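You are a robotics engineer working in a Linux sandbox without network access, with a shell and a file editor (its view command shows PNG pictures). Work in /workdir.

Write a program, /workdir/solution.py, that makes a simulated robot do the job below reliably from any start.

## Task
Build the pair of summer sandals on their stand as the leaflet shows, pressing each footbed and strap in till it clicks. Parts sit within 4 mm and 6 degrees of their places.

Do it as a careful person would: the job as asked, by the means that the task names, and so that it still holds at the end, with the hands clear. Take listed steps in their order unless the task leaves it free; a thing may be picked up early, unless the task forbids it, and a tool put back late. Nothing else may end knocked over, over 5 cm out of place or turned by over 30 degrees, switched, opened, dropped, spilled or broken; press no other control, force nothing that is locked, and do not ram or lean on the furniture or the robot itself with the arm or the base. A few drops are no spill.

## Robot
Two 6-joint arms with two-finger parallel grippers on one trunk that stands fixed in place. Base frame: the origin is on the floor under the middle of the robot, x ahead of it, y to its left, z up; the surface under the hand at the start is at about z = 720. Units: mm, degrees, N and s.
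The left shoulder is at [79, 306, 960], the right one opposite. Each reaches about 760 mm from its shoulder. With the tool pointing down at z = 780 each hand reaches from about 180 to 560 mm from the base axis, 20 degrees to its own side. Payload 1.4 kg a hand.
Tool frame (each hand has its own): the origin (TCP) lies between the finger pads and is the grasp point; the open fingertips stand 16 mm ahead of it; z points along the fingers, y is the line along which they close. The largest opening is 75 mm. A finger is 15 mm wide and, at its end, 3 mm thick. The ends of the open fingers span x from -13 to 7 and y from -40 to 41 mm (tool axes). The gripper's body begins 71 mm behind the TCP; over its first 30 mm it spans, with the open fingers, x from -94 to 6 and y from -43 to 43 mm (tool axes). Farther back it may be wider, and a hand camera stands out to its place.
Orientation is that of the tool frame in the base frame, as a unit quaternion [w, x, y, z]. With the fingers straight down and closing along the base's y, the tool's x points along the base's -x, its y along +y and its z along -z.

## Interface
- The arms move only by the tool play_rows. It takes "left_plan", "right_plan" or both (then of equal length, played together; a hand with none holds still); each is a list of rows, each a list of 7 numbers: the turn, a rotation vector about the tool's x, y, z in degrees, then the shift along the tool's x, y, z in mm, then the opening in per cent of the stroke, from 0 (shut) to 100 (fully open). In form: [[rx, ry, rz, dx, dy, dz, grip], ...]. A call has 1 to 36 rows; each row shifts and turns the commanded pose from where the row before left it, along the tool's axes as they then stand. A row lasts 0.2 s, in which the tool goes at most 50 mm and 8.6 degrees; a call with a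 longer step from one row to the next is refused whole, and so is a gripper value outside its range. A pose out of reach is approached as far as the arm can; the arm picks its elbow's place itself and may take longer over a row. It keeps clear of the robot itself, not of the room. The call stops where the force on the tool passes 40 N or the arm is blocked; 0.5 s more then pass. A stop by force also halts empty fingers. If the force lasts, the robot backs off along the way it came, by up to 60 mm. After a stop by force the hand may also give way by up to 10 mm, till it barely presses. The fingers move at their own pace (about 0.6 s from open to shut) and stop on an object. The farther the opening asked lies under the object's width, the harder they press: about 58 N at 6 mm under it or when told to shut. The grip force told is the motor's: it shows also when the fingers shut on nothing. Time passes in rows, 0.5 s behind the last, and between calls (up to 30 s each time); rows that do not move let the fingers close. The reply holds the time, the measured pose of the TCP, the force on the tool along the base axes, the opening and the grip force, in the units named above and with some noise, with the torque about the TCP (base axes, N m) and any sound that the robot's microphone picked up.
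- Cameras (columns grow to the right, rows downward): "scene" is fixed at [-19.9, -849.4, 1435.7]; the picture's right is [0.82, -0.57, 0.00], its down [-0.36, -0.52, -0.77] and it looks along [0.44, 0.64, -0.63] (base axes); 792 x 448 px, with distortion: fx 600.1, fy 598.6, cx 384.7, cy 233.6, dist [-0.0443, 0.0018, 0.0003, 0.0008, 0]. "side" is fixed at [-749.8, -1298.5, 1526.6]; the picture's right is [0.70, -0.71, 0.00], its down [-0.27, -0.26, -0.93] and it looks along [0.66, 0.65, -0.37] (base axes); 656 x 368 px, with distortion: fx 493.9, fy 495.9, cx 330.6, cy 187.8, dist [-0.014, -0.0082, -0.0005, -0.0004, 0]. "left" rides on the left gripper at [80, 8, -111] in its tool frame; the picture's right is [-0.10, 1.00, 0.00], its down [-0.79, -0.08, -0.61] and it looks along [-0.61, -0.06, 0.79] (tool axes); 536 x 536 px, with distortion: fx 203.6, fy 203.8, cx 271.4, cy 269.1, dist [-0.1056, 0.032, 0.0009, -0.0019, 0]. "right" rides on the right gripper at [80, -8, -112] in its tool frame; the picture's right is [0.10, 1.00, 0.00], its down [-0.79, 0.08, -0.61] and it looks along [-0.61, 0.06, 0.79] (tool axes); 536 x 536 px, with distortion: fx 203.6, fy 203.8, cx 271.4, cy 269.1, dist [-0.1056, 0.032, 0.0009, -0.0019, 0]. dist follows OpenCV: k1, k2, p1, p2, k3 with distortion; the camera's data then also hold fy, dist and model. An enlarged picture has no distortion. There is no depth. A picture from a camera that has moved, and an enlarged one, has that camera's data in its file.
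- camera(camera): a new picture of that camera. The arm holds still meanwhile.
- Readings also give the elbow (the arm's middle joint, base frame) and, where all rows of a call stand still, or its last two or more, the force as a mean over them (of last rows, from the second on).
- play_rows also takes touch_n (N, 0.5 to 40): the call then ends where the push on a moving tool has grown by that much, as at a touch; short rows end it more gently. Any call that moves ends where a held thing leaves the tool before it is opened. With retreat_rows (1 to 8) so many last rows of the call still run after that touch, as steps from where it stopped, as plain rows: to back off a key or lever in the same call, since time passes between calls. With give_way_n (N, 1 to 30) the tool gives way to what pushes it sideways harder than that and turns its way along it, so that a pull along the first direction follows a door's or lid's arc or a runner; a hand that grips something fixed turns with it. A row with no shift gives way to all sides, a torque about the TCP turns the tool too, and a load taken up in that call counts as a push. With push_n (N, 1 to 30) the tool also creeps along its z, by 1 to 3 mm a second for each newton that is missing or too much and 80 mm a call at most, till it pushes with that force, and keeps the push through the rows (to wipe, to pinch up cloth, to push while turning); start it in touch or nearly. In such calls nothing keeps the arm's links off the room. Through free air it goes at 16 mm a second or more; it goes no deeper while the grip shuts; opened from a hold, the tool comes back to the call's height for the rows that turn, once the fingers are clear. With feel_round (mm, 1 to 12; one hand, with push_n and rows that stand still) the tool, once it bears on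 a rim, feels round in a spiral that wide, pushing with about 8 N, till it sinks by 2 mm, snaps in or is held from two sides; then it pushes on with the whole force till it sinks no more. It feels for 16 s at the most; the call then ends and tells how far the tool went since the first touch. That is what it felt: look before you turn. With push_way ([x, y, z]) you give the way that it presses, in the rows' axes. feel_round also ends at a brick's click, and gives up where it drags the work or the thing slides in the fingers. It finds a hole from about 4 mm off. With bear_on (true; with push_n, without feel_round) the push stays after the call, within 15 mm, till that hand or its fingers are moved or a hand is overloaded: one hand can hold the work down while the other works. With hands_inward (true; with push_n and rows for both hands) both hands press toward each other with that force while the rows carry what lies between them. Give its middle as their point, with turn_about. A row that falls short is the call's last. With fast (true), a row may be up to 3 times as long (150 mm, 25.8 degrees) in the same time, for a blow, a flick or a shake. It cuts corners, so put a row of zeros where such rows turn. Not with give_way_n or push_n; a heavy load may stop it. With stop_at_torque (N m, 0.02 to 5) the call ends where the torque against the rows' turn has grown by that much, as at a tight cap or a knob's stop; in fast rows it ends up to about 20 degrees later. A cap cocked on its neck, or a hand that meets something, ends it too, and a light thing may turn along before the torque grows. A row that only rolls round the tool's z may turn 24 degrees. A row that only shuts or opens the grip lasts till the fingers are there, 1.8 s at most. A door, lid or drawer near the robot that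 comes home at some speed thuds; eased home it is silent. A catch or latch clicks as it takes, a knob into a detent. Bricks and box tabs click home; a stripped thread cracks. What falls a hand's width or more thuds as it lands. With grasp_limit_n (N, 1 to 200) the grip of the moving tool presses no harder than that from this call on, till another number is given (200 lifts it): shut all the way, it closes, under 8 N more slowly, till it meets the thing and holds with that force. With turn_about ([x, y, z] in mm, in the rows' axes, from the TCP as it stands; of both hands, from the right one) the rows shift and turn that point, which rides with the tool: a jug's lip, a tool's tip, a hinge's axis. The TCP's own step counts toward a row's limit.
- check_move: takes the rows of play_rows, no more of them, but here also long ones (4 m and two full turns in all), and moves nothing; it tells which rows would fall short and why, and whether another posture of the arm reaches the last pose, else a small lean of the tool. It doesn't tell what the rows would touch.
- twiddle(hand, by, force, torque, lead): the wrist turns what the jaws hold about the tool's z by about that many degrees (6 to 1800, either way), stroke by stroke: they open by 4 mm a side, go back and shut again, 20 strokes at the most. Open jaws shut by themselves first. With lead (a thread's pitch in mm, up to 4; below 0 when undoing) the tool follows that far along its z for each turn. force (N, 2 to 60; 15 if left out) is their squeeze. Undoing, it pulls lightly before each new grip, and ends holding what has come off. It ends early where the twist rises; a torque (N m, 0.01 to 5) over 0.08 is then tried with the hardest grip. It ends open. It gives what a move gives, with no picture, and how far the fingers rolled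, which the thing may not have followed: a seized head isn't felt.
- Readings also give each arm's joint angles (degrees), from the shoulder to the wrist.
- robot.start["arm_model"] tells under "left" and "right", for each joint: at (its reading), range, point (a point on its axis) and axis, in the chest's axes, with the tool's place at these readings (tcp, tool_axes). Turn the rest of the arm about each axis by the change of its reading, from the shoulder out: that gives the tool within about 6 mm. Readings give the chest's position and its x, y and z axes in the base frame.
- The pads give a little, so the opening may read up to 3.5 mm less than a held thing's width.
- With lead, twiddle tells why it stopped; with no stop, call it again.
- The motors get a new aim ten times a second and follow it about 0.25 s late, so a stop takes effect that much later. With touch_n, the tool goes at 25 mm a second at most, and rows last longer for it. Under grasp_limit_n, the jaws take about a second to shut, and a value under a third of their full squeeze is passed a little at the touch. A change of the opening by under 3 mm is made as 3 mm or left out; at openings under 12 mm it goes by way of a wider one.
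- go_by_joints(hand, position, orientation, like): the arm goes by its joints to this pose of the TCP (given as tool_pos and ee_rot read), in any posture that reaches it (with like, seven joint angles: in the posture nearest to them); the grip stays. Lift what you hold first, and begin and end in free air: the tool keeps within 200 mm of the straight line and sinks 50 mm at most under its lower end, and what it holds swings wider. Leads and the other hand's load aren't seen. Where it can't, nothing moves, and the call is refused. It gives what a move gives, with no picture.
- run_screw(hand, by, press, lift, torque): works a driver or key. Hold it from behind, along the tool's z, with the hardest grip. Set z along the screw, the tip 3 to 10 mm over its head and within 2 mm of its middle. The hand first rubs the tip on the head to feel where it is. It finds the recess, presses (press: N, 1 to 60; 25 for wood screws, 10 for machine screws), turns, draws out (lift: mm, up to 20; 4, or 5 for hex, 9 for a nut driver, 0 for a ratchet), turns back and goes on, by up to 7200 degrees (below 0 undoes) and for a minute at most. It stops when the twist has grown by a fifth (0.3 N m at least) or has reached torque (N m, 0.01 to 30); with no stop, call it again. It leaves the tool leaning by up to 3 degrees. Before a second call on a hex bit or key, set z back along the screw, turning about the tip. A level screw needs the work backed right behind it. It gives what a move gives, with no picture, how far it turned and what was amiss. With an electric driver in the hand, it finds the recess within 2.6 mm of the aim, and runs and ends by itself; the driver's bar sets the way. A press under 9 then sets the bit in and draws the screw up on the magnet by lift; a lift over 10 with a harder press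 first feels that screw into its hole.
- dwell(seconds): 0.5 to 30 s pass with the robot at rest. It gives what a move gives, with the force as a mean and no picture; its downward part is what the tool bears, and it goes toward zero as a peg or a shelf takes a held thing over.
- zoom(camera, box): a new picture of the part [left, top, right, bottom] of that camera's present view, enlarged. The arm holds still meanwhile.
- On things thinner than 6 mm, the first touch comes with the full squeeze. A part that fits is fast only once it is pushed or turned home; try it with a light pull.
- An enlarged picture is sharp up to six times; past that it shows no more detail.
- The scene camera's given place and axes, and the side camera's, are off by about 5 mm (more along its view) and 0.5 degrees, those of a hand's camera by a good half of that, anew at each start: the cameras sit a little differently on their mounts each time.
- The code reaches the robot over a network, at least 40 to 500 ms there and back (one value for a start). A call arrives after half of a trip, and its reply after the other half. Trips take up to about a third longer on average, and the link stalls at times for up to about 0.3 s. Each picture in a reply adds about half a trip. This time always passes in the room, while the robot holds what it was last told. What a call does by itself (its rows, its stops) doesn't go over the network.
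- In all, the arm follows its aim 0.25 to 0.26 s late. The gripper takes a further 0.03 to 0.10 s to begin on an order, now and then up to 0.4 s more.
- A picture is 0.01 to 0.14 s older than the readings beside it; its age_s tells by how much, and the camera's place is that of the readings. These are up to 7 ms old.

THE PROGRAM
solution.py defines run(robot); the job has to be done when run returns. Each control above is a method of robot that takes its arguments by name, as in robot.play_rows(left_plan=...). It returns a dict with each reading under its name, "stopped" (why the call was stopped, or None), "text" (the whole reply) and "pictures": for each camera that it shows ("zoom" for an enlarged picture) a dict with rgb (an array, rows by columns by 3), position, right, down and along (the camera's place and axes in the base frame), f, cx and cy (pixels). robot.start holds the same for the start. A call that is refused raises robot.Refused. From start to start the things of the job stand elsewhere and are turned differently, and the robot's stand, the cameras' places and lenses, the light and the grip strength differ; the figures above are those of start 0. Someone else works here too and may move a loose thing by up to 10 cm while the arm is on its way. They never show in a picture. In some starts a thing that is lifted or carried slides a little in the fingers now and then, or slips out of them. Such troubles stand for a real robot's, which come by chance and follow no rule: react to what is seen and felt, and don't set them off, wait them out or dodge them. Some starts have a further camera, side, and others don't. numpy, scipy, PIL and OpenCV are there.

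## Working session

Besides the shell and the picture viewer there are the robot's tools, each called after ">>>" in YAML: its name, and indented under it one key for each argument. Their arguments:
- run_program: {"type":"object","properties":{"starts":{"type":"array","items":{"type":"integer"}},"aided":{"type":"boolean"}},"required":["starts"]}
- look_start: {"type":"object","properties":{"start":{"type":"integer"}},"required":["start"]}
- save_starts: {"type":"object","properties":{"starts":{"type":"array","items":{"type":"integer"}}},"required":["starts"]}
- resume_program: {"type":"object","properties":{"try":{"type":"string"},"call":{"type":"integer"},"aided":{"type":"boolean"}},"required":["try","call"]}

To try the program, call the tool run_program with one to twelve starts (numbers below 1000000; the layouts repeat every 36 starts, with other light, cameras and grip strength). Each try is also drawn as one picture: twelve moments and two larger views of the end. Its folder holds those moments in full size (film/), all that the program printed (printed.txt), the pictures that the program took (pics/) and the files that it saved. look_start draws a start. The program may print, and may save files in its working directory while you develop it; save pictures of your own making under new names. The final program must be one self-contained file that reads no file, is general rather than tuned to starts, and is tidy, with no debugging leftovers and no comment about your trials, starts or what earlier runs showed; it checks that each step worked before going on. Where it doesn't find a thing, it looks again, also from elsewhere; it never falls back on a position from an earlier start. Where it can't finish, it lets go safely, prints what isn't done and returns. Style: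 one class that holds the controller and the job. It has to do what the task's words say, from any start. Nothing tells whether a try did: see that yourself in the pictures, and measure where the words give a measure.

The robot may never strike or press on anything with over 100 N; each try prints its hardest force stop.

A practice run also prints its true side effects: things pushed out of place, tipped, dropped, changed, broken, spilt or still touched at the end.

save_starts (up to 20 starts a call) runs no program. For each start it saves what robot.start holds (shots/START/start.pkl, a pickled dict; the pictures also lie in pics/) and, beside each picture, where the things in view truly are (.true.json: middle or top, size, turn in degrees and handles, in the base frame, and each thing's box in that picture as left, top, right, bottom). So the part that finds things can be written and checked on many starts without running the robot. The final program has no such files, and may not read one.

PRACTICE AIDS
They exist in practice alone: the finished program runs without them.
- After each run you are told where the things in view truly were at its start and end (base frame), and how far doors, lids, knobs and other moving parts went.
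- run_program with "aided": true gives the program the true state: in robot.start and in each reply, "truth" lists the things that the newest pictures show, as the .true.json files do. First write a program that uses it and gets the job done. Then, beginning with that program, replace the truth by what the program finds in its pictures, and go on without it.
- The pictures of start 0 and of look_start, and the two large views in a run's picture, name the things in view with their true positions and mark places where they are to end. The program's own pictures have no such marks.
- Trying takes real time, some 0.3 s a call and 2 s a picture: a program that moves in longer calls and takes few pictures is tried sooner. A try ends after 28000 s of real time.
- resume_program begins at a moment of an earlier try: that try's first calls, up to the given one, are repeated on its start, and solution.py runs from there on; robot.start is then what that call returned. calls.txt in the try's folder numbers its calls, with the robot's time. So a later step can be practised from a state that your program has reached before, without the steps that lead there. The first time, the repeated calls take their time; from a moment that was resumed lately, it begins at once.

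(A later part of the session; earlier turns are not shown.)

```bash
cd /workdir && cat src/d_control.py src/e_seeing.py
```

```text
# ----------------------------------------------------------------------------- the controller and the job

TABLE_Z, FELT_Z = 720, 729
STROKE, HOVER = 75, 50
# What is unknown about an arm, and by how much: joint offsets, its base, the camera's mount, sag, and play.
OFFSETS, BASE, MOUNT, SAG, PLAY = slice(0, 6), slice(6, 12), slice(12, 18), slice(18, 22), slice(22, 28)
PLAY_SPREAD = np.array([0.08, 0.08, 0.08, 0.12, 0.12, 0.15])
ARM_SPREAD = np.r_[[1.8] * 6, 0.8, 1, 0.5, 3, 3, 3, 0.35, 0.35, 0.35, 3, 3, 5, 0.15, 0.15, 0.3, 0.4, PLAY_SPREAD]
LINK_MASSES = ((1.2, (0, 0, 130)), (0.9, (120, 0, 50)), (0.45, (20, 0, -55)), (0.4, (0, 0, -15)), (0.7, (-3, 0, -75)))
WORK_CENTRE = at(450, 0, 740)
PARKED = np.array([-40, 0, 95, 80, 90, 0.0])


def weight_torques(hand, q):
    """The torques (N m) that the arm's own weight puts on its second to fifth joints."""
    frames = links(hand, q)[1:6]
    axes = [T[..., :3, 1] for T in frames[:3]] + [SIDE[hand] * frames[3][..., :3, 0]]
    centres = [(T @ np.r_[centre, 1])[..., :3] for T, (_, centre) in zip(frames, LINK_MASSES)]
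    return np.stack([sum((np.cross(centres[k] - frames[j][..., :3, 3], (0, 0, -0.00981 * LINK_MASSES[k][0])) * axis).sum(-1)
                         for k in range(j, 5)) for j, axis in enumerate(axes)], -1)


class SandalBuilder:
    """Keeps a running estimate of the arms' errors and of where all things are, and builds the sandals with it."""

    def __init__(self, robot):
        self.robot, self.rng = robot, np.random.default_rng(1)
        self.state, self.covariance = np.zeros(0), np.zeros((0, 0))
        self.arms = [self.new_arm(hand) for hand in SIDE]
        self.things, self.clicks = [], 0
        self.board = self.new_thing("board", "board", board_shape())
        self.stand = self.new_thing("stand", "stand", stand_shape())
        self.steps = [[], []] + [[] for _ in STRAPS]
        for side, mirror in (("left", -1), ("right", 1)):
            platform = self.new_thing(f"{side} platform", "platform", platform_shape(mirror),
                                      sole_holds(mirror, 0, 7, (-42, -52)))
            footbed = self.new_thing(f"{side} footbed", "footbed", footbed_shape(mirror),
                                     sole_holds(mirror, FOOTBED_INSET, 4, (-28, -42)))
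            seats = [(platform, self.stand, at(mirror * SANDAL_OFFSET, 0, STAND_TOP)), (footbed, platform, at(z=RECESS_FLOOR))]
            seats += [(self.new_thing(f"{colour} strap", "strap", strap_shape(strap), strap_holds(strap), strap), platform,
                       at(mirror * strap.x, strap.y, SOCKET_FLOOR + TANG)) for colour, strap in STRAPS.items()]
            for tasks, (part, parent, T) in zip(self.steps, seats):
                tasks.append(Record(name=part.name, parent=parent, T=T, side=side, done=False))

    def new_arm(self, hand):
        lens = self.robot.start["pictures"][hand]
        arm = Record(hand=hand, lens=lens, slot=self.allot(ARM_SPREAD), q=None, grip=100.0, load=None)
        self.read(arm, self.robot.start)
        camera = at(*lens["position"])
        camera[:3, :3] = Rotation.from_matrix(np.c_[lens["right"], lens["down"], lens["along"]]).as_matrix()
        arm.mount, arm.command, arm.lead = inv(arm.reading) @ camera, arm.reading, np.eye(4)
        return arm

    def new_thing(self, name, kind, shape, holds=(), strap=None):
        self.things.append(Record(name=name, kind=kind, shape=shape, holds=holds, strap=strap, origin=None, holder=None,
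                                  slot=self.allot(np.ones(6)), seat=None, fixed=False, sights=[]))
        thing = self.things[-1]
        thing.material = strap.material if strap else {"stand": WOOD, "platform": CORK, "footbed": TAN, "board": FELT}[kind]
        thing.attitudes = [at(z=STRAP_WIDTH / 2) @ turned(x=90), at(z=TANG)] if strap else [np.eye(4)]
        thing.floors = (FELT_Z,) if kind == "stand" else (TABLE_Z + 2, FELT_Z, FELT_Z, FELT_Z + STAND_TOP)
        thing.wobble = (4, 4, 5) if strap else (0.7, 0.7, 3)
        return thing

    # ------------------------------------------------------------------------- the estimate

    def allot(self, spread):
        """Adds unknowns to the estimate and tells their place in it."""
        slot = slice(len(self.state), len(self.state) + len(spread))
        self.state, self.covariance = np.pad(self.state, (0, len(spread))), np.pad(self.covariance, (0, len(spread)))
        self.covariance[slot, slot] = np.diag(np.square(spread))
        return slot

    def assume(self, thing, T, spread, holder=None):
        """Starts a thing's estimate afresh at T, in the room or in a hand, with a spread along those axes."""
        thing.origin, thing.holder = T, holder
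        self.state[thing.slot] = self.covariance[thing.slot] = self.covariance[:, thing.slot] = 0
        self.doubt(thing, spread)

    def doubt(self, thing, spread):
        axes = np.kron(np.eye(2), thing.origin[:3, :3])
        self.covariance[thing.slot, thing.slot] += axes.T @ np.diag(np.square(spread)) @ axes

    def tool(self, arm, state=None):
        """Where the tool truly is."""
        errors = (self.state if state is None else state)[..., arm.slot]
        q = arm.q + errors[..., OFFSETS] + errors[..., PLAY]
        q[..., 1:5] += errors[..., SAG] * weight_torques(arm.hand, arm.q)
        return WORK_CENTRE @ step(errors[..., BASE]) @ inv(WORK_CENTRE) @ links(arm.hand, q)[-1]

    def camera(self, arm, state=None):
        errors = (self.state if state is None else state)[..., arm.slot]
        return self.tool(arm, state) @ arm.mount @ step(errors[..., MOUNT])

    def where(self, thing, state=None):
        T = thing.origin @ step((self.state if state is None else state)[..., thing.slot])
        return T if thing.holder is None else self.tool(thing.holder, state) @ T

    def solve(self, arm, T):
        """The joint readings at which the tool truly is at T, and the room left to the arm's limits."""
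        errors = self.state[arm.slot]
        q, room = joints(arm.hand, WORK_CENTRE @ inv(step(errors[BASE])) @ inv(WORK_CENTRE) @ T)
        q[..., 1:5] -= errors[SAG] * weight_torques(arm.hand, q)
        q -= errors[OFFSETS] + errors[PLAY]
        return q, np.minimum(room, np.minimum(q - JOINT_LOW, JOINT_HIGH - q).min(-1))

    def linearise(self, predict, state):
        """A predicted pose, and how it changes with each unknown."""
        poses = predict(state + 1e-3 * np.eye(len(state) + 1, len(state), -1))
        return poses[0], numbers(inv(poses[0]) @ poses[1:]).T / 1e-3

    def spread_of(self, predict):
        slopes = self.linearise(predict, self.state)[1]
        return slopes @ self.covariance @ slopes.T

    def absorb(self, predict, result):
        """Takes a fitted pose into the estimate: an iterated Kalman step."""
        state = self.state
        for _ in range(3):
            Z, slopes = self.linearise(predict, state)
            spread = slopes @ self.covariance @ slopes.T
            spread += np.diag(np.r_[[0.08] * 3, [0.15] * 3] ** 2 + 0.002 * np.diag(spread))
            gain = self.covariance @ slopes.T @ inv(np.eye(6) + result.information @ spread)
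            miss = numbers(inv(Z) @ result.Z) + slopes @ (state - self.state)
            state = self.state + gain @ (result.information @ miss + result.pull)
        covariance = self.covariance - gain @ result.information @ slopes @ self.covariance
        self.state, self.covariance = state, (covariance + covariance.T) / 2

    def scene(self, without=(), arms=(), keep_out=False):
        """The table, the known things and these arms as one shape; with keep_out, also where no hand may go."""
        shapes = [block(450, 0, [(TABLE_Z - 40, 420, 1000), (TABLE_Z, 420, 1000)], TABLE)]
        shapes += [placed(thing.shape, self.where(thing)) for thing in self.things
                   if thing.origin is not None and not any(thing is other for other in without)]
        for arm in arms:
            shapes.append(placed(gripper_shape(arm.opening), self.tool(arm)))
            centres, radii = limb_balls(arm.hand, joints(arm.hand, self.tool(arm))[0], arm.mount[:3, 3])
            shapes += [block(x, y, [(z - r, r, r), (z + r, r, r)], GREY) for (x, y, z), r in zip(centres, 0.85 * radii)]
        if keep_out and self.board.origin is None:
            shapes += [block(450, 0, [(TABLE_Z, 300, 700), (TABLE_Z + 130, 300, 700)], OTHER),
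                       block(750, 0, [(TABLE_Z, 220, 500), (TABLE_Z + 280, 140, 500)], OTHER)]
        elif keep_out:
            leaflet = loft([[(x, y + lean, z) for x, y in ((-300, 185), (300, 185), (300, 400), (-300, 400))]
                            for z, lean in ((-9, 0), (270, 80))], OTHER)
            shapes.append(placed(leaflet, self.where(self.board)))
        return join(shapes)

    def other(self, arm):
        return self.arms[arm is self.arms[0]]

    # ------------------------------------------------------------------------- moving

    def read(self, arm, reply):
        w, x, y, z = reply[f"{arm.hand}_ee_rot"]
        arm.reading = pose(Rotation.from_quat([x, y, z, w]).as_rotvec(degrees=True), reply[f"{arm.hand}_tool_pos"])
        arm.opening, before, arm.q = reply[f"{arm.hand}_opening"], arm.q, joints(arm.hand, arm.reading)[0]
        arm.force = np.array(reply[f"{arm.hand}_ft_force"])
        if before is not None:
            kept = np.exp(-norm(arm.q - before) / 40)
            play = np.arange(len(self.state))[arm.slot][PLAY]
            self.state[play] *= kept
            self.covariance[play] *= kept
            self.covariance[:, play] *= kept
            self.covariance[play, play] += (1 - kept ** 2) * PLAY_SPREAD ** 2

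    def play(self, arm, poses, **options):
        """Leads the command through these poses, in the frame of the readings. Tells why it stopped, if it did."""
        path = [arm.command]
        for T in poses:
            angle, distance = apart(path[-1], T)
            count = int(max(angle / 8, distance / 45)) + 1
            path += list(between(path[-1], T, np.arange(1, count + 1) / count))
        path = np.array(path)
        rows = np.c_[numbers(inv(path[:-1]) @ path[1:]), np.full(len(path) - 1, arm.grip)]
        for first in range(0, len(rows), 36):
            reply = self.robot.play_rows(**{f"{arm.hand}_plan": rows[first:first + 36].tolist()}, **options)
            self.read(arm, reply)
            self.clicks += "snap" in str(reply.get("heard"))
            if reply["stopped"]:
                line = np.concatenate([between(A, B, np.linspace(0, 1, 60)) for A, B in zip(path, path[1:])])
                angles, distances = apart(line, arm.reading @ arm.lead)
                arm.command = line[np.argmin(distances + angles)]
                return reply["stopped"]
        arm.command = path[-1]
        return None

    def aim(self, arm, T):
        """The reading at which the tool truly is at T."""
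        q, room = self.solve(arm, T)
        if np.min(room) < 0:
            raise RuntimeError(f"a pose is out of the {arm.hand} arm's reach")
        return links(arm.hand, q)[-1]

    def slide(self, arm, T, pace=8, **options):
        """Goes straight to T, by pace mm a row."""
        start, end = arm.command @ inv(arm.lead), self.aim(arm, T)
        angle, distance = apart(start, end)
        count = int(max(distance, 3 * angle) / pace) + 1
        return self.play(arm, between(start, end, np.arange(1, count + 1) / count) @ arm.lead, **options)

    def withdraw(self, arm, shift, pace=8):
        """Moves the tool by shift, and toward its shoulder as far as its reach requires."""
        T = at(*shift) @ self.tool(arm)
        inward = unit(np.r_[(60, 300 * SIDE[arm.hand]) - T[:2, 3], 0])
        goals = at(*np.outer(inward, np.linspace(0, 1.5, 16) * norm(shift))) @ T
        room = self.solve(arm, goals)[1]
        self.slide(arm, goals[np.argmax(np.minimum(room, 3))], pace)

    def settle(self, arm, T, tolerance=0.8, tries=6):
        """Works off what the joints' friction leaves between the tool and T. Gives the distance that remains."""
        for attempt in range(tries + 1):
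            miss = inv(arm.reading) @ self.aim(arm, T)
            angle, distance = apart(np.eye(4), miss)
            if np.hypot(distance, angle) < tolerance or attempt == tries:
                break
            if distance > 25 or self.play(arm, [arm.command @ step(0.8 * numbers(miss))]):
                raise RuntimeError(f"the {arm.hand} arm is held up")
        arm.lead = inv(arm.reading) @ arm.command
        return np.hypot(distance, angle)

    def relax(self, arm):
        """Stops leaning on whatever the hand touches."""
        if apart(arm.command, arm.reading @ arm.lead)[1] > 2:
            self.play(arm, [arm.reading @ arm.lead])

    def set_opening(self, arm, opening):
        arm.grip = float(np.clip(100 * opening / STROKE, 0, 100))
        self.play(arm, [arm.command])

    def room_for(self, arm, tools, opening, scene, load=None, enough=12.0):
        """How far the arm, and a load given in the tool's frame, stay off a scene at these tool poses."""
        tools = tools.reshape(-1, 4, 4)
        points, radii = gripper_balls(round(opening))
        if load is not None:
            points, radii = np.concatenate([points, load]), np.r_[radii, np.zeros(len(load))]
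        limbs, sizes = limb_balls(arm.hand, joints(arm.hand, tools)[0], arm.mount[:3, 3])
        room = clearance(scene, limbs, sizes, enough)
        for T in tools:
            if room < 0:
                break
            room = min(room, clearance(scene, apply(T, points), radii, enough))
        return room

    def travel(self, arm, T, opening=None):
        """Goes by the joints to T, round whatever is in the way."""
        start, load = self.tool(arm), None
        if arm.load is not None:
            load = apply(inv(start) @ self.where(arm.load), arm.load.shape.points[::3])
        scene = self.scene([arm.load], [self.other(arm)], keep_out=True)
        widest = max(arm.opening, opening or 0)
        needed = min(14, self.room_for(arm, np.array([start, T]), widest, scene, load, 20) - 1.5)
        ends = joints(arm.hand, np.array([start, T]))[0]
        for rise, inward in ((0, 0), (40, 0), (80, 0.1), (130, 0.15), (130, 0.3), (200, 0.3), (220, 0.5)):
            raised = np.array([start, T])
            raised[:, :2, 3] += inward * ((60, 300 * SIDE[arm.hand]) - raised[:, :2, 3])
            raised[:, 2, 3] = np.maximum(raised[:, 2, 3], raised[:, 2, 3].min() + rise)
            corners = np.array([ends[0], *np.clip(joints(arm.hand, raised)[0], JOINT_LOW + 6, JOINT_HIGH - 6), ends[1]])
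            lengths = np.r_[0, np.cumsum(norm(np.diff(corners, axis=0) * (1.5, 1.5, 1, 0.8, 0.8, 0.6), axis=1) + 1e-6)]
            parts = (1 - np.cos(np.linspace(0, np.pi, int(lengths[-1] / 3.5) + 4))) / 2
            route = np.stack([np.interp(parts * lengths[-1], lengths, column) for column in corners.T], 1)
            if self.room_for(arm, links(arm.hand, route)[-1], widest, scene, load, 15) >= needed:
                break
        else:
            raise RuntimeError(f"no free way for the {arm.hand} arm")
        if opening is not None:
            arm.grip = 100 * opening / STROKE
        readings = route + np.linspace(arm.q - ends[0], self.solve(arm, T)[0] - ends[1], len(route))
        arm.command, arm.lead = arm.reading, np.eye(4)
        stopped = self.play(arm, links(arm.hand, readings[1:])[-1])
        if stopped or apart(self.tool(arm), T)[1] > 25:
            raise RuntimeError(f"the {arm.hand} arm didn't get there: {stopped}")

    def park(self, arm):
        if np.abs(arm.q - PARKED).max() > 10:
            self.travel(arm, links(arm.hand, PARKED)[-1])

    # ------------------------------------------------------------------------- seeing

    def zoom(self, arm, points, margin):
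        """An enlarged picture of points, given in the camera's frame; None if they are out of its view."""
        lens, size = arm.lens, np.array(arm.lens["rgb"].shape[1::-1])
        points = points[points[:, 2] > 0.45 * norm(points, axis=1)]
        if len(points) < 2:
            return None
        uv = cv2.projectPoints(points, np.zeros(3), np.zeros(3), lens_matrix(lens), np.array(lens["dist"], float))[0][:, 0]
        border = margin * lens["f"] / np.median(points[:, 2])
        low, high = np.maximum(uv.min(0) - border, 0.08 * size), np.minimum(uv.max(0) + border, size * (0.92, 0.7))
        if (high - low).min() < 8:
            return None
        return picture(self.robot.zoom(camera=arm.hand, box=[int(v) for v in (*low, *high)])["pictures"]["zoom"])

    def surroundings(self, arm, thing):
        """All but this thing, in the frame of the arm's camera."""
        scene = join([self.scene([thing], [self.other(arm)]), placed(gripper_shape(arm.opening), self.tool(arm))])
        return placed(scene, inv(self.camera(arm)))

    def look(self, arm, thing, pic=None):
        """Finds a thing's pose in a picture from where the arm stands, and takes it in if it fits well."""
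        def predict(state):
            return inv(self.camera(arm, state)) @ self.where(thing, state)
        guess, spread = predict(self.state), 2.5 * self.spread_of(predict) + np.diag([0.3] * 3 + [0.5] * 3) ** 2
        if pic is None:
            pic = self.zoom(arm, apply(guess, thing.shape.points), 6 + 1.5 * np.sqrt(np.diag(spread)[3:].max()))
        if pic is None:
            return False
        result = fit(pic, thing.shape, guess, spread, self.surroundings(arm, thing), self.rng)
        if result.quality < GOOD_FIT[thing.kind]:
            return False
        self.absorb(predict, result)
        return True

    def look_at_fingers(self, arm):
        """Finds how the camera sits on the hand."""
        def predict(state):
            return inv(arm.mount @ step(state[..., arm.slot][..., MOUNT]))
        shape, guess = gripper_shape(arm.opening, 1.5), predict(self.state)
        pic = self.zoom(arm, apply(guess, shape.points), 10)
        nothing = block(0, 0, [(-20, 1, 1), (-10, 1, 1)], OTHER)
        result = fit(pic, shape, guess, 1.5 * self.spread_of(predict) + 0.01 * np.eye(6), nothing, self.rng)
        if result.quality >= GOOD_FIT["fingers"]:
            self.absorb(predict, result)
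        return result.quality >= GOOD_FIT["fingers"]

    def viewpoints(self, arm, target, distances, steepness=0.35, ahead=10, haste=0.7, count=2500):
        """Free tool poses in reach whose camera has the target in view; with haste the near ones tend to come first."""
        azimuth, height = self.rng.uniform(0, 2 * np.pi, count), self.rng.uniform(steepness, 1, count)
        sight = -np.c_[np.sqrt(1 - height ** 2)[:, None] * np.c_[np.cos(azimuth), np.sin(azimuth)], height]
        aside = unit(np.cross(sight, self.rng.normal(size=(count, 3))))
        tools = np.tile(np.eye(4), (count, 1, 1))
        tools[:, :3, :3] = np.stack([np.cross(aside, sight), aside, sight], -1)
        tools = tools @ turned(self.rng.uniform(-15, 15, count), ahead + self.rng.uniform(-5, 5, count))
        tools[:, :3, 3] = target - sight * self.rng.uniform(*distances, (count, 1)) - tools[:, :3, :3] @ arm.mount[:3, 3]
        q, room = self.solve(arm, tools)
        efforts = norm((q - arm.q) * (1, 1, 1, 0.7, 0.7, 0.5), axis=1)
        usable = np.nonzero((room > 10) & (np.abs(q[:, 4] - 90) < 55) & (tools[:, 0, 3] > 200))[0]
        scene = self.scene([arm.load], [self.other(arm)], keep_out=True)
        for k in usable[np.argsort((efforts ** haste * self.rng.uniform(0.3, 1, count))[usable])][:150]:
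            if self.room_for(arm, tools[k], STROKE, scene, enough=35) >= 35:
                yield tools[k], haste * efforts[k]

    def overview(self, arm, spot):
        """Goes over a spot and takes a view of the table from straight above, one pixel to the millimetre."""
        for tool, _ in self.viewpoints(arm, np.r_[spot, FELT_Z], (380, 450), 0.87, 15):
            if tool[2, 3] > FELT_Z + 190 and abs(tool[1, 1]) > 0.85:
                break
        else:
            return None
        self.travel(arm, tool, STROKE)
        camera = self.camera(arm)
        above = at(*camera[:3, 3]) @ turned(z=-90) @ turned(x=180)
        view = {"rgb": np.zeros((630, 1440, 3), np.uint8), "f": camera[2, 3] - FELT_Z,
                "cx": 720 - camera[1, 3], "cy": 760 - camera[0, 3]}
        for left in (0.08, 0.36, 0.64):
            for top in (0.04, 0.32):
                box = np.array([left, top, left + 0.29, top + 0.29]) * len(arm.lens["rgb"])
                tile = self.robot.zoom(camera=arm.hand, box=[int(v) for v in box])["pictures"]["zoom"]
                warp = lens_matrix(view) @ (inv(above) @ camera)[:3, :3] @ inv(lens_matrix(tile))
                cv2.warpPerspective(cv2.GaussianBlur(tile["rgb"], (0, 0), 0.8), warp, (1440, 630), view["rgb"],
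                                    borderMode=cv2.BORDER_TRANSPARENT)
        return Record(**vars(picture(view)), camera=above)

    def inspect(self, arm, thing, distances=(190, 300), choices=10, haste=1):
        """Goes to where a look at the thing promises to tell most, and looks."""
        def predict(state):
            return self.where(thing, state)
        T, spread = predict(self.state), self.spread_of(predict)
        around = self.scene([thing], [self.other(arm)])
        wide = Record(f=400, centre=np.array([500, 600]), seen=np.pad(np.ones((800, 1000), bool), 1))
        rated = []
        for tool, effort in self.viewpoints(arm, apply(T, thing.shape.points).mean(0), distances, haste=haste):
            camera = tool @ arm.mount
            Z, hiding = inv(camera) @ T, join([around, placed(gripper_shape(STROKE), tool)])
            edges = visible_edges(wide, thing.shape, Z, placed(hiding, inv(camera)))
            normals = crossways(apply(Z, edges.points), edges.tangents @ Z[:3, :3].T)
            moves = (pixels(wide, apply(Z @ step(1e-3 * np.eye(7, 6, -1)), edges.points)) * normals).sum(-1)
            slopes = (moves[1:] - moves[0]) / 1e-3
            left = np.trace(inv(inv(spread + np.eye(6)) + (slopes * edges.weights) @ slopes.T / 10))
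            sight = unit(camera[:3, 3] - T[:3, 3])
            stale = sum(max(0, sight @ other - 0.8) * 10 for other in thing.sights[-4:])
            rated.append((np.log(left) + effort / 150 + stale, tool, sight))
            if len(rated) == choices:
                break
        if not rated:
            return False
        _, tool, sight = min(rated, key=lambda entry: entry[0])
        thing.sights.append(sight)
        self.travel(arm, tool, STROKE)
        return self.look(arm, thing)
```

```bash
cd /workdir && cat src/g_job.py; for f in hooks exp off p1 dv det1 sub ov; do echo "#### $f"; cat dev/$f.py; done; cat dev/build.sh; cat tab.py
```

```text
    # ------------------------------------------------------------------------- planning

    def ways_in(self, part, seat):
        """Poses in which a part may be let go in its seat, the best first, each with the rise to come down from."""
        T = self.where(seat.parent) @ seat.T
        if part.kind == "platform":
            return [Record(T=T, rise=14, cost=0, seat=seat)]
        if part.kind == "footbed":
            return [Record(T=T @ at(z=4), rise=6, cost=0, seat=seat)]
        return [Record(T=T @ at(z=height - TANG) @ turned(x=tilt) @ turned(z=yaw) @ at(z=TANG), rise=SOCKET_TOP - SOCKET_FLOOR + 4 - height,
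                       cost=height / 6 + abs(tilt) / 3, seat=seat)
                for height, lean in ((2, 0), (6, 0), (9, 0), (9, 4), (10, 8)) for tilt in {lean, -lean} for yaw in (0, 180)]

    def reach_costs(self, arm, places, holds, rise):
        """For each place of a part and each hold, how awkward it is for the arm there and a little above."""
        tools = np.asarray(places)[:, None] @ np.array([h.T for h in holds])
        room = np.minimum(self.solve(arm, tools)[1], self.solve(arm, at(z=rise) @ tools)[1])
        return np.where(room > 3, 25 / np.maximum(room, 1), np.inf)

    def can_take(self, arm, part, T, held, scene):
        """Whether the open hand gets to a part at T with this hold."""
        tools = T @ at(*np.outer(held.away, (0, 12, 25, HOVER))) @ held.T
        return (self.solve(arm, tools)[1].min() > 3 and self.room_for(arm, tools, held.opening, scene, enough=3) > 1.2
                and self.room_for(arm, tools[:3], held.opening, placed(part.shape, T), enough=3) > 1)

    def can_leave(self, arm, T, held, scene):
        """Whether the hand can bring a part down to T, open and draw back."""
        tools = np.concatenate([at(z=[0, 15, 35]) @ T @ held.T, T @ at(*np.outer(held.away, (15, 30))) @ held.T])
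        return self.solve(arm, tools)[1].min() > 3 and self.room_for(arm, tools, held.opening, scene, enough=3) > 1.0

    def plan(self, part, goals, arms=None, start=None):
        """The best arm, hold and goal for bringing a part to one of the goals without putting it down."""
        start = self.where(part) if start is None else start
        scene, options, verdicts = self.scene([part], keep_out=True), [], {}
        for arm in arms or self.arms:
            costs = (self.reach_costs(arm, [start], part.holds, 40) + [h.cost for h in part.holds]
                     + self.reach_costs(arm, [goal.T for goal in goals], part.holds, 35) + [[goal.cost] for goal in goals])
            options += [(costs[g, h], arm, h, g) for g, h in zip(*np.nonzero(np.isfinite(costs)))]
        for cost, arm, h, g in sorted(options, key=lambda option: option[0]):
            if (arm.hand, h) not in verdicts:
                verdicts[arm.hand, h] = self.can_take(arm, part, start, part.holds[h], scene)
            if verdicts[arm.hand, h] and self.can_leave(arm, goals[g].T, part.holds[h], scene):
                return Record(cost=cost, arm=arm, held=part.holds[h], goal=goals[g])
        return None

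    # ------------------------------------------------------------------------- handling

    def take(self, arm, part, held):
        """Grips a part and lifts it."""
        def tool(distance):
            return self.where(part) @ at(*(held.away * distance)) @ held.T
        expected = tool(0)
        self.park(self.other(arm))
        self.travel(arm, tool(HOVER), STROKE)
        if not self.look(arm, part):
            raise RuntimeError(f"the {part.name} isn't where it was")
        arm.grip = 100 * held.opening / STROKE
        self.slide(arm, tool(22))
        self.settle(arm, tool(22), 1.2, 3)
        if self.slide(arm, tool(1), 6, touch_n=8):
            self.slide(arm, tool(HOVER))
            raise RuntimeError(f"the fingers met something on their way to the {part.name}")
        self.settle(arm, tool(0), 1.0, 3)
        slip = numbers(inv(tool(0)) @ self.tool(arm)) * (0, 1, 0, 1, 0, 1)
        self.set_opening(arm, 0)
        if not max(held.width - 4.5, 0.4) < arm.opening < held.width + 3:
            self.set_opening(arm, held.opening)
            self.slide(arm, tool(HOVER))
            raise RuntimeError(f"the fingers missed the {part.name}")
        arm.load = part
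        self.assume(part, inv(held.T @ step(slip)), (1.5, 1.5, 1.5, 1, 0.7, 1), arm)
        self.withdraw(arm, (0, 0, 40), 6)
        self.look(arm, part)

    def put(self, arm, held, goal):
        """Brings the held part down into its seat and lets go."""
        part, seat = arm.load, goal.seat
        within = inv(self.where(seat.parent)) @ goal.T

        def tool(rise):
            return at(z=rise) @ self.where(seat.parent) @ within @ inv(self.where(part)) @ self.tool(arm)
        self.travel(arm, tool(goal.rise + 20))
        self.doubt(part, (1.5, 2, 1.5, 1, 0.5, 1))
        self.look(arm, part)
        self.look(arm, self.stand)
        if seat.parent is not self.stand:
            self.look(arm, seat.parent)
        if part.kind == "strap" and held.width > STRAP_WALL:
            self.inspect(self.other(arm), part)
            self.look(self.other(arm), seat.parent)
        self.slide(arm, tool(goal.rise))
        self.settle(arm, tool(goal.rise))
        self.look(arm, part)
        if part.kind == "strap" and held.width > STRAP_WALL:
            self.look(self.other(arm), part)
        self.settle(arm, tool(goal.rise))
        self.slide(arm, tool(-4), 3, touch_n=8)
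        print("short by", numbers(inv(tool(0)) @ self.tool(arm)), self.tool(arm)[2, 3] - tool(0)[2, 3])
        self.look(arm, part)
        if part.kind == "strap" and held.width > STRAP_WALL:
            self.look(self.other(arm), part)
        self.relax(arm)
        self.set_opening(arm, held.opening)
        away = self.where(part)[:3, :3] @ held.away
        arm.load = None
        self.assume(part, self.where(seat.parent) @ seat.T @ at(z=1), (2, 2, 1, 1, 1, 3))
        self.withdraw(arm, 30 * away, 6)
        self.withdraw(arm, (0, 0, 30))
        self.set_opening(arm, STROKE)
        self.look(arm, part)
        part.seat = seat
        print("seat", numbers(inv(self.where(seat.parent) @ seat.T) @ self.where(part)))

    def press(self, part, point, force):
        """Presses straight down on a point of a part with the shut fingertips."""
        spot, scene = apply(self.where(part), point), self.scene([part], keep_out=True)
        options = []
        for arm in self.arms:
            for yaw in range(-80, 81, 20):
                for lean in range(0, 51, 10):
                    T = tip_at(turned(z=yaw) @ turned(y=180 - lean), spot, (0, 0, -1))
                    room = self.solve(arm, at(z=[25, 0, -60]) @ T)[1].min()
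                    if room > 3:
                        options.append((25 / room + (lean / 25) ** 2 + apart(self.tool(arm), T)[1] / 200, arm, T))
        for _, arm, T in sorted(options, key=lambda option: option[0]):
            if self.room_for(arm, at(z=[25, -8]) @ T, 0, scene) > 3:
                break
        else:
            raise RuntimeError(f"no hand gets at the {part.name}")
        self.park(self.other(arm))
        self.travel(arm, at(z=22) @ T, 0)
        self.slide(arm, at(z=8) @ T)
        self.settle(arm, at(z=8) @ T, 1.5, 3)
        clicks = self.clicks
        for depth in range(10, 61, 10):
            self.slide(arm, at(z=-depth) @ T, 5)
            print("   press", depth, self.tool(arm)[:3, 3] - T[:3, 3], arm.force, self.clicks - clicks)
            if self.clicks > clicks + (part.kind == "strap") or arm.force[2] > force:
                break
        self.relax(arm)
        self.slide(arm, at(z=25) @ T)
        return arm

#### hooks


# ---- dev hooks
import pickle,time,sys
np.set_printoptions(precision=2,suppress=True,linewidth=170)
LOG=[];CALLS=[0];TRUTH=[None]
class Spy:
    def __init__(s,r): s.r=r;s.start=r.start;s.Refused=r.Refused
    def __getattr__(s,n):
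        f=getattr(s.r,n)
        def g(**k):
            r=f(**k);CALLS[0]+=1
            if 'truth' in r: TRUTH[0]=r['truth']
            snd=[l for l in r['text'].split('\n') if 'heard' in l]
            if snd or r['stopped']: print('   [%d]'%CALLS[0],snd,(r['stopped'] or '')[:110],[r.get(h+'_ft_force') for h in SIDE if h+'_plan' in k])
            return r
        return g
_picture=picture
def picture(d):
    p=_picture(d);p.data=d;p.call=CALLS[0];return p
_fit=fit;CUR=['']
def fit(pic,shape,guess,cov,around,rng):
    r=_fit(pic,shape,guess,cov,around,rng)
    print('   [%d] fit %s q=%.2f n=%d d='%(pic.call,CUR[0],r.quality,r.count),numbers(inv(guess)@r.Z))
    e=visible_edges(pic,shape,r.Z,around)
    LOG.append(dict(call=pic.call,name=CUR[0],guess=guess,cov=cov,Z=r.Z,q=r.quality,uv=pixels(pic,apply(r.Z,e.points)),signed=e.signed,around={k:(v.astype(np.float32) if v.dtype==float else v) for k,v in vars(around).items() if k not in('points','tangents','corners')},cam={k:pic.data[k] for k in('f','cx','cy')},**CUR[1]))
    return r
CUR.append({})
def wrap(name,show):
    f=getattr(SandalBuilder,name)
    def g(s,*a,**k):
        show(s,*a);return f(s,*a,**k)
    setattr(SandalBuilder,name,g)
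def _l(s,arm,t,*a): CUR[0]=arm.hand[0]+':'+t.name;CUR[1]=dict(C=s.camera(arm),jq=arm.q,opening=arm.opening,held=t.holder is not None,mount=arm.mount)
def _f(s,arm): CUR[0]=arm.hand[0]+':fingers';CUR[1]=dict(C=s.camera(arm),jq=arm.q,opening=arm.opening,mount=arm.mount)
wrap('look',_l);wrap('look_at_fingers',_f)
wrap('take',lambda s,arm,p,h:print('[%d] TAKE'%CALLS[0],arm.hand,p.name,'w',round(h.width,1),'toolz',(s.where(p)@h.T)[:3,2],'cost',round(h.cost,1)))
wrap('put',lambda s,arm,h,g:print('[%d] PUT'%CALLS[0],arm.hand,arm.load.name,'opening',arm.opening,'toolz',(g.T@h.T)[:3,2],'cost',round(g.cost,1),'q',s.solve(arm,g.T@h.T)[0]))
wrap('press',lambda s,p,*a:print('[%d] PRESS'%CALLS[0],p.name,a))
_settle=SandalBuilder.settle
def settle(s,*a,**k):
    c=CALLS[0];r=_settle(s,*a,**k);print('   settle %.1f after %d'%(r,CALLS[0]-c));return r
SandalBuilder.settle=settle
def truth_poses(t):
    n=t['name'];c=t['centre']
    if 'board' in n: return [pose((0,0,t['yaw']),(*c[:2],729))]
    if 'stand' in n: return [pose((0,0,t['yaw']),(*c[:2],729))]
    if 'strap' not in n: return [pose((0,0,t['yaw']),(*c[:2],t['foot_top_z'][0]))@at((2.3 if 'plat' in n else 3.2)*(-1 if 'left' in n else 1))]
    s=STRAPS[n.split()[0]];mid=(s.rise+1.5-TANG)/2
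    return [pose((0,0,t['yaw']),c)@turned(x=k*t['tilt'])@at(z=-mid) for k in((1,-1) if t['tilt'] else (1,))]
def truth_name(t):
    w=t['name'].split();return w[-1] if w[-1] in('stand','board') else w[0]+' '+w[-1]
def from_truth(s,TR):
    for t in TR:
        for th in s.things:
            if th.name==truth_name(t) and th.origin is None:
                th.alts=truth_poses(t);s.assume(th,th.alts[0],(.1,.1,2,3,3,.2) if th.kind!='strap' else (4,4,4,3,3,2));break
    if s.board.origin is None: s.assume(s.board,s.stand.origin@at(0,-5),(.1,.1,2,3,3,.2))
def run(robot):
    import traceback
    s=SandalBuilder(Spy(robot));t0=time.process_time();out=sys.stdout;sys.stdout=open('log.txt','w',buffering=1)
    try: experiment(s,robot)
    except Exception: traceback.print_exc(file=sys.stdout);print(traceback.format_exc()[-300:],file=out)
    print('calls',CALLS[0],'cpu',round(time.process_time()-t0))
    for a in s.arms: print(a.hand,s.state[a.slot])
    pickle.dump(LOG,open('fits.pkl','wb'));sys.stdout=out
#### exp
def experiment(s,robot):
    OV=[]
    def ov(arm,spot,tag):
        p=s.overview(arm,spot)
        if p is None: print('no overview',arm.hand,spot);return
        cv2.imwrite('ov%d.png'%len(OV),p.data['rgb'][...,::-1]);OV.append(dict(tag=tag,hand=arm.hand,spot=spot,camera=p.camera,q=arm.q,true=s.camera(arm),opening=arm.opening,**{k:p.data[k] for k in('f','cx','cy')}))
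    L,R=s.arms
    for arm in s.arms: s.look_at_fingers(arm)
    s.park(R);ov(L,(450,0),'first')
    TR=robot.start['truth']+TRUTH[0]
    t=[t for t in TR if 'stand' in t['name']][0]
    s.assume(s.stand,truth_poses(t)[0],(.1,.1,2,3,3,.2))
    for arm in s.arms:
        s.park(s.other(arm))
        for i in range(5): s.inspect(arm,s.stand,(300,420),4,0.2)
        for dx,y in ((-20,170),(-20,470),(70,470),(-100,300)): ov(arm,(s.stand.origin[0,3]+dx,y*SIDE[arm.hand]),'cal');TR=TR+TRUTH[0]
    seen={}
    for t in TR: seen[t['name'],tuple(t['centre'])]=t
    s.board.origin=None
    from_truth(s,seen.values())
    for arm in s.arms[::-1]:
        s.park(s.other(arm))
        for p in s.things:
            if len(getattr(p,'alts',[]))>1 and (p.origin[1,3]>0)==(arm is L):
                best=None
                for tries in range(2):
                    s.assume(p,p.alts[0],(5,5,5,3,3,2));_g=GOOD_FIT['strap'];GOOD_FIT['strap']=2
                    s.inspect(arm,p,(280,340));qs=[LOG[-1]['q']]
                    s.assume(p,p.alts[1],(5,5,5,3,3,2));s.look(arm,p);qs.append(LOG[-1]['q']);GOOD_FIT['strap']=_g
                    if max(qs)>.5: break
                s.assume(p,p.alts[int(np.argmax(qs))],(5,5,5,3,3,2));s.look(arm,p);s.inspect(arm,p,(280,340));p.q=max(qs)
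    pickle.dump(dict(ov=OV,truth=list(seen.values()),things=[(p.name,None if p.origin is None else s.where(p),getattr(p,'q',1)) for p in s.things],state=s.state,cov=s.covariance),open('ov.pkl','wb'))
#### off
import sys,pickle,time,numpy as np
sys.path.insert(0,'/workdir');import tab
exec(open('/workdir/dev/sol.py').read())
h=open('/workdir/dev/hooks.py').read();exec(h[h.index('def truth_poses'):h.index('def run(')])
np.set_printoptions(precision=1,suppress=True,linewidth=170)
def builder(n,alt=0):
    s=SandalBuilder(Record(start=pickle.load(open('/workdir/shots/%d/start.pkl'%n,'rb')),Refused=KeyError))
    from_truth(s,[t for t in tab.things(n)])
    for t in s.things:
        if len(getattr(t,'alts',[]))>1: t.origin=t.alts[alt]
    return s
#### p1
from off import *
for n in map(int,sys.argv[1:]):
  s=builder(n);out=[];t0=time.time()
  for tasks in s.steps:
    parts=[p for p in s.things if p.name in [o.name for o in tasks] and p.origin is not None]
    for p in parts:
        res=[]
        for T in p.alts:
            for o in tasks:
                if o.name==p.name:
                    pl=s.plan(p,s.ways_in(p,o),start=T);res.append('%s%.0f'%(pl.arm.hand[0],pl.cost) if pl else '--')
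        out.append(p.name[0]+p.kind[0]+('' if len(p.alts)==1 else '~')+':'+','.join(res))
    for p,o in zip(parts,tasks): p.origin=s.where(o.parent)@o.T
  print(n,s.stand.origin[:2,3].round(),' '.join(out),'%.0fs'%(time.time()-t0),flush=True)
#### dv
from off import *
import glob
def load(d):
    n=int(d.split('start')[1]);D=pickle.load(open(d+'/ov.pkl','rb'))
    s=SandalBuilder(Record(start=pickle.load(open('/workdir/shots/%d/start.pkl'%(n%36),'rb')),Refused=KeyError))
    for t,(name,T,q) in zip(s.things,D['things']):
        if T is not None: s.assume(t,T,np.zeros(6))
    b=[t for t in D['truth'] if 'board' in t['name']]
    for i,o in enumerate(D['ov']):
        o['rgb']=cv2.imread(d+'/ov%d.png'%i)[...,::-1].copy();o['rgb'][cv2.morphologyEx((o['rgb']==60).all(2).astype(np.uint8),cv2.MORPH_OPEN,np.ones((3,3)))>0]=0
    return s,D
DIRS=sorted(glob.glob('/workdir/runs/01[45]_*'))
#### det1
from dv import *
rng=np.random.default_rng(0)
def err(t,T,U):
    p=t.shape.points[::7];a=apply(T,p)
    return min(norm(a-apply(U@k,p),axis=1).mean() for k in ([np.eye(4),turned(z=180)] if t.kind=='strap' else [np.eye(4)]))
stat={}
for d in DIRS[int(sys.argv[1])::int(sys.argv[2])]:
    s,D=load(d);out=[];t0=time.time()
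    for i,o in enumerate(D['ov']):
        if i not in (0,1,2,5,6): continue
        view=Record(**vars(picture(o)),camera=o['camera'])
        grip=placed(placed(gripper_shape(o['opening']),o['true']@inv(s.arms[o['hand']=='right'].mount)),inv(o['camera']))
        for name in dict.fromkeys(t.name for t in s.things[1:]):
            if (i==0)!=(name=='stand'): continue
            ts=[t for t in s.things if t.name==name and t.origin is not None];vis=[]
            for t in ts:
                P=apply(inv(view.camera)@s.where(t),t.shape.points)
                v=(lookup(view.seen,pixels(view,P))&(cast(grip,unit(P))[0]>1e3)).mean()
                if v>.6: vis.append((t,v))
            if not vis: continue
            pr=proposals(view,ts[0],1,rng,8)
            for t,v in vis:
                e=[err(t,T,s.where(t)) for _,T in pr];k=[j for j,x in enumerate(e) if x<(45 if i==0 else 13)]
                stat.setdefault(name.split()[-1] if 'strap' not in name else name,[]).append(k[0] if k else 9)
                if not k or k[0]>1: out.append('%d %s v%.1f rank %s best %.2f emin %.0f;'%(i,name,v,k[:1],pr[0][0],min(e)))
    print(d[-8:],'%.0fs'%(time.time()-t0),*out,flush=True)
for k,v in stat.items(): print(k,np.bincount(v,minlength=10))
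#### sub
def sub(f,a,b):
    f='/workdir/'+f;s=open(f).read(); assert s.count(a)==1,(f,a,s.count(a)); open(f,'w').write(s.replace(a,b))
#### ov
import sys,glob,pickle,cv2,numpy as np
from mont import mont
def rundir(r): return sorted(glob.glob('/workdir/runs/%s*'%r))[0]
def picfile(d,call):
    import os
    if not hasattr(picfile,d):
        L=pickle.load(open(d+'/fits.pkl','rb'))
        setattr(picfile,d,L)
    import json
    e=[e for e in getattr(picfile,d) if e['call']==call][0]
    for f in sorted(glob.glob(d+'/pics/*_zoom.json')):
        j=json.load(open(f))
        if all(abs(j[k]-e['cam'][k])<.06 for k in('f','cx','cy')) and np.abs(np.array(j['position'])-e['C'][:3,3]).max()<40 and abs(int(f.split('/')[-1][:-10])-call)<max(60,call): yield f[:-4]+'png'
def image(d,e):
    c=list(picfile(d,e['call']));return cv2.imread(min(c,key=lambda f:abs(int(f.split('/')[-1][:-9])-e['call'])))[...,::-1].copy()
if __name__=='__main__':
    d=rundir(sys.argv[1]);L=pickle.load(open(d+'/fits.pkl','rb'));ims=[]
    for c in sys.argv[4:]:
        raw=c.endswith('r');c=int(c.rstrip('r'))
        e=[e for e in L if e['call']==c][-1];im=((image(d,e)/255.)**.75*255).astype(np.uint8)
        if not raw:
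            for u,s in zip(e['uv'],e['signed']): cv2.circle(im,tuple(np.round(u).astype(int).tolist()),1,(0,255,0) if s else (255,0,255),-1)
        cv2.putText(im,'%d %s %.2f'%(c,e['name'],e['q']),(4,16),0,.6,(255,255,0),2);ims.append(im)
    mont(ims,'/tmp/a.png',int(sys.argv[2]),int(sys.argv[3]))
cd /workdir; cat src/[a-z]_*.py > dev/sol.py; cat dev/sol.py dev/hooks.py dev/exp.py > solution.py
import json,glob,numpy as np,sys
def things(s):
    th={}
    for f in sorted(glob.glob(f'/workdir/shots/{s}/pics/*.true.json')):
        for t in json.load(open(f))['things']:
            th[(t['name'],tuple(t['centre']))]=t
    return [th[k] for k in sorted(th)]
if __name__=='__main__':
  for s in range(36):
    T=things(s)
    st=[t for t in T if t['name']=='sandal stand'][0]
    out=[]
    for t in T:
        n=''.join(w[0] for w in t['name'].split())
        if n in('fs','tfb','l'): 
            if n=='l': out.append('leaflet(%d,%d,y%d)'%(t['centre'][0],t['centre'][1],t['yaw']))
            continue
        out.append('%s(%d,%d,y%d%s)'%(n,t['centre'][0],t['centre'][1],t['yaw'],',t%d'%t['tilt'] if t['tilt'] else ''))
    print(s,' '.join(out))
```

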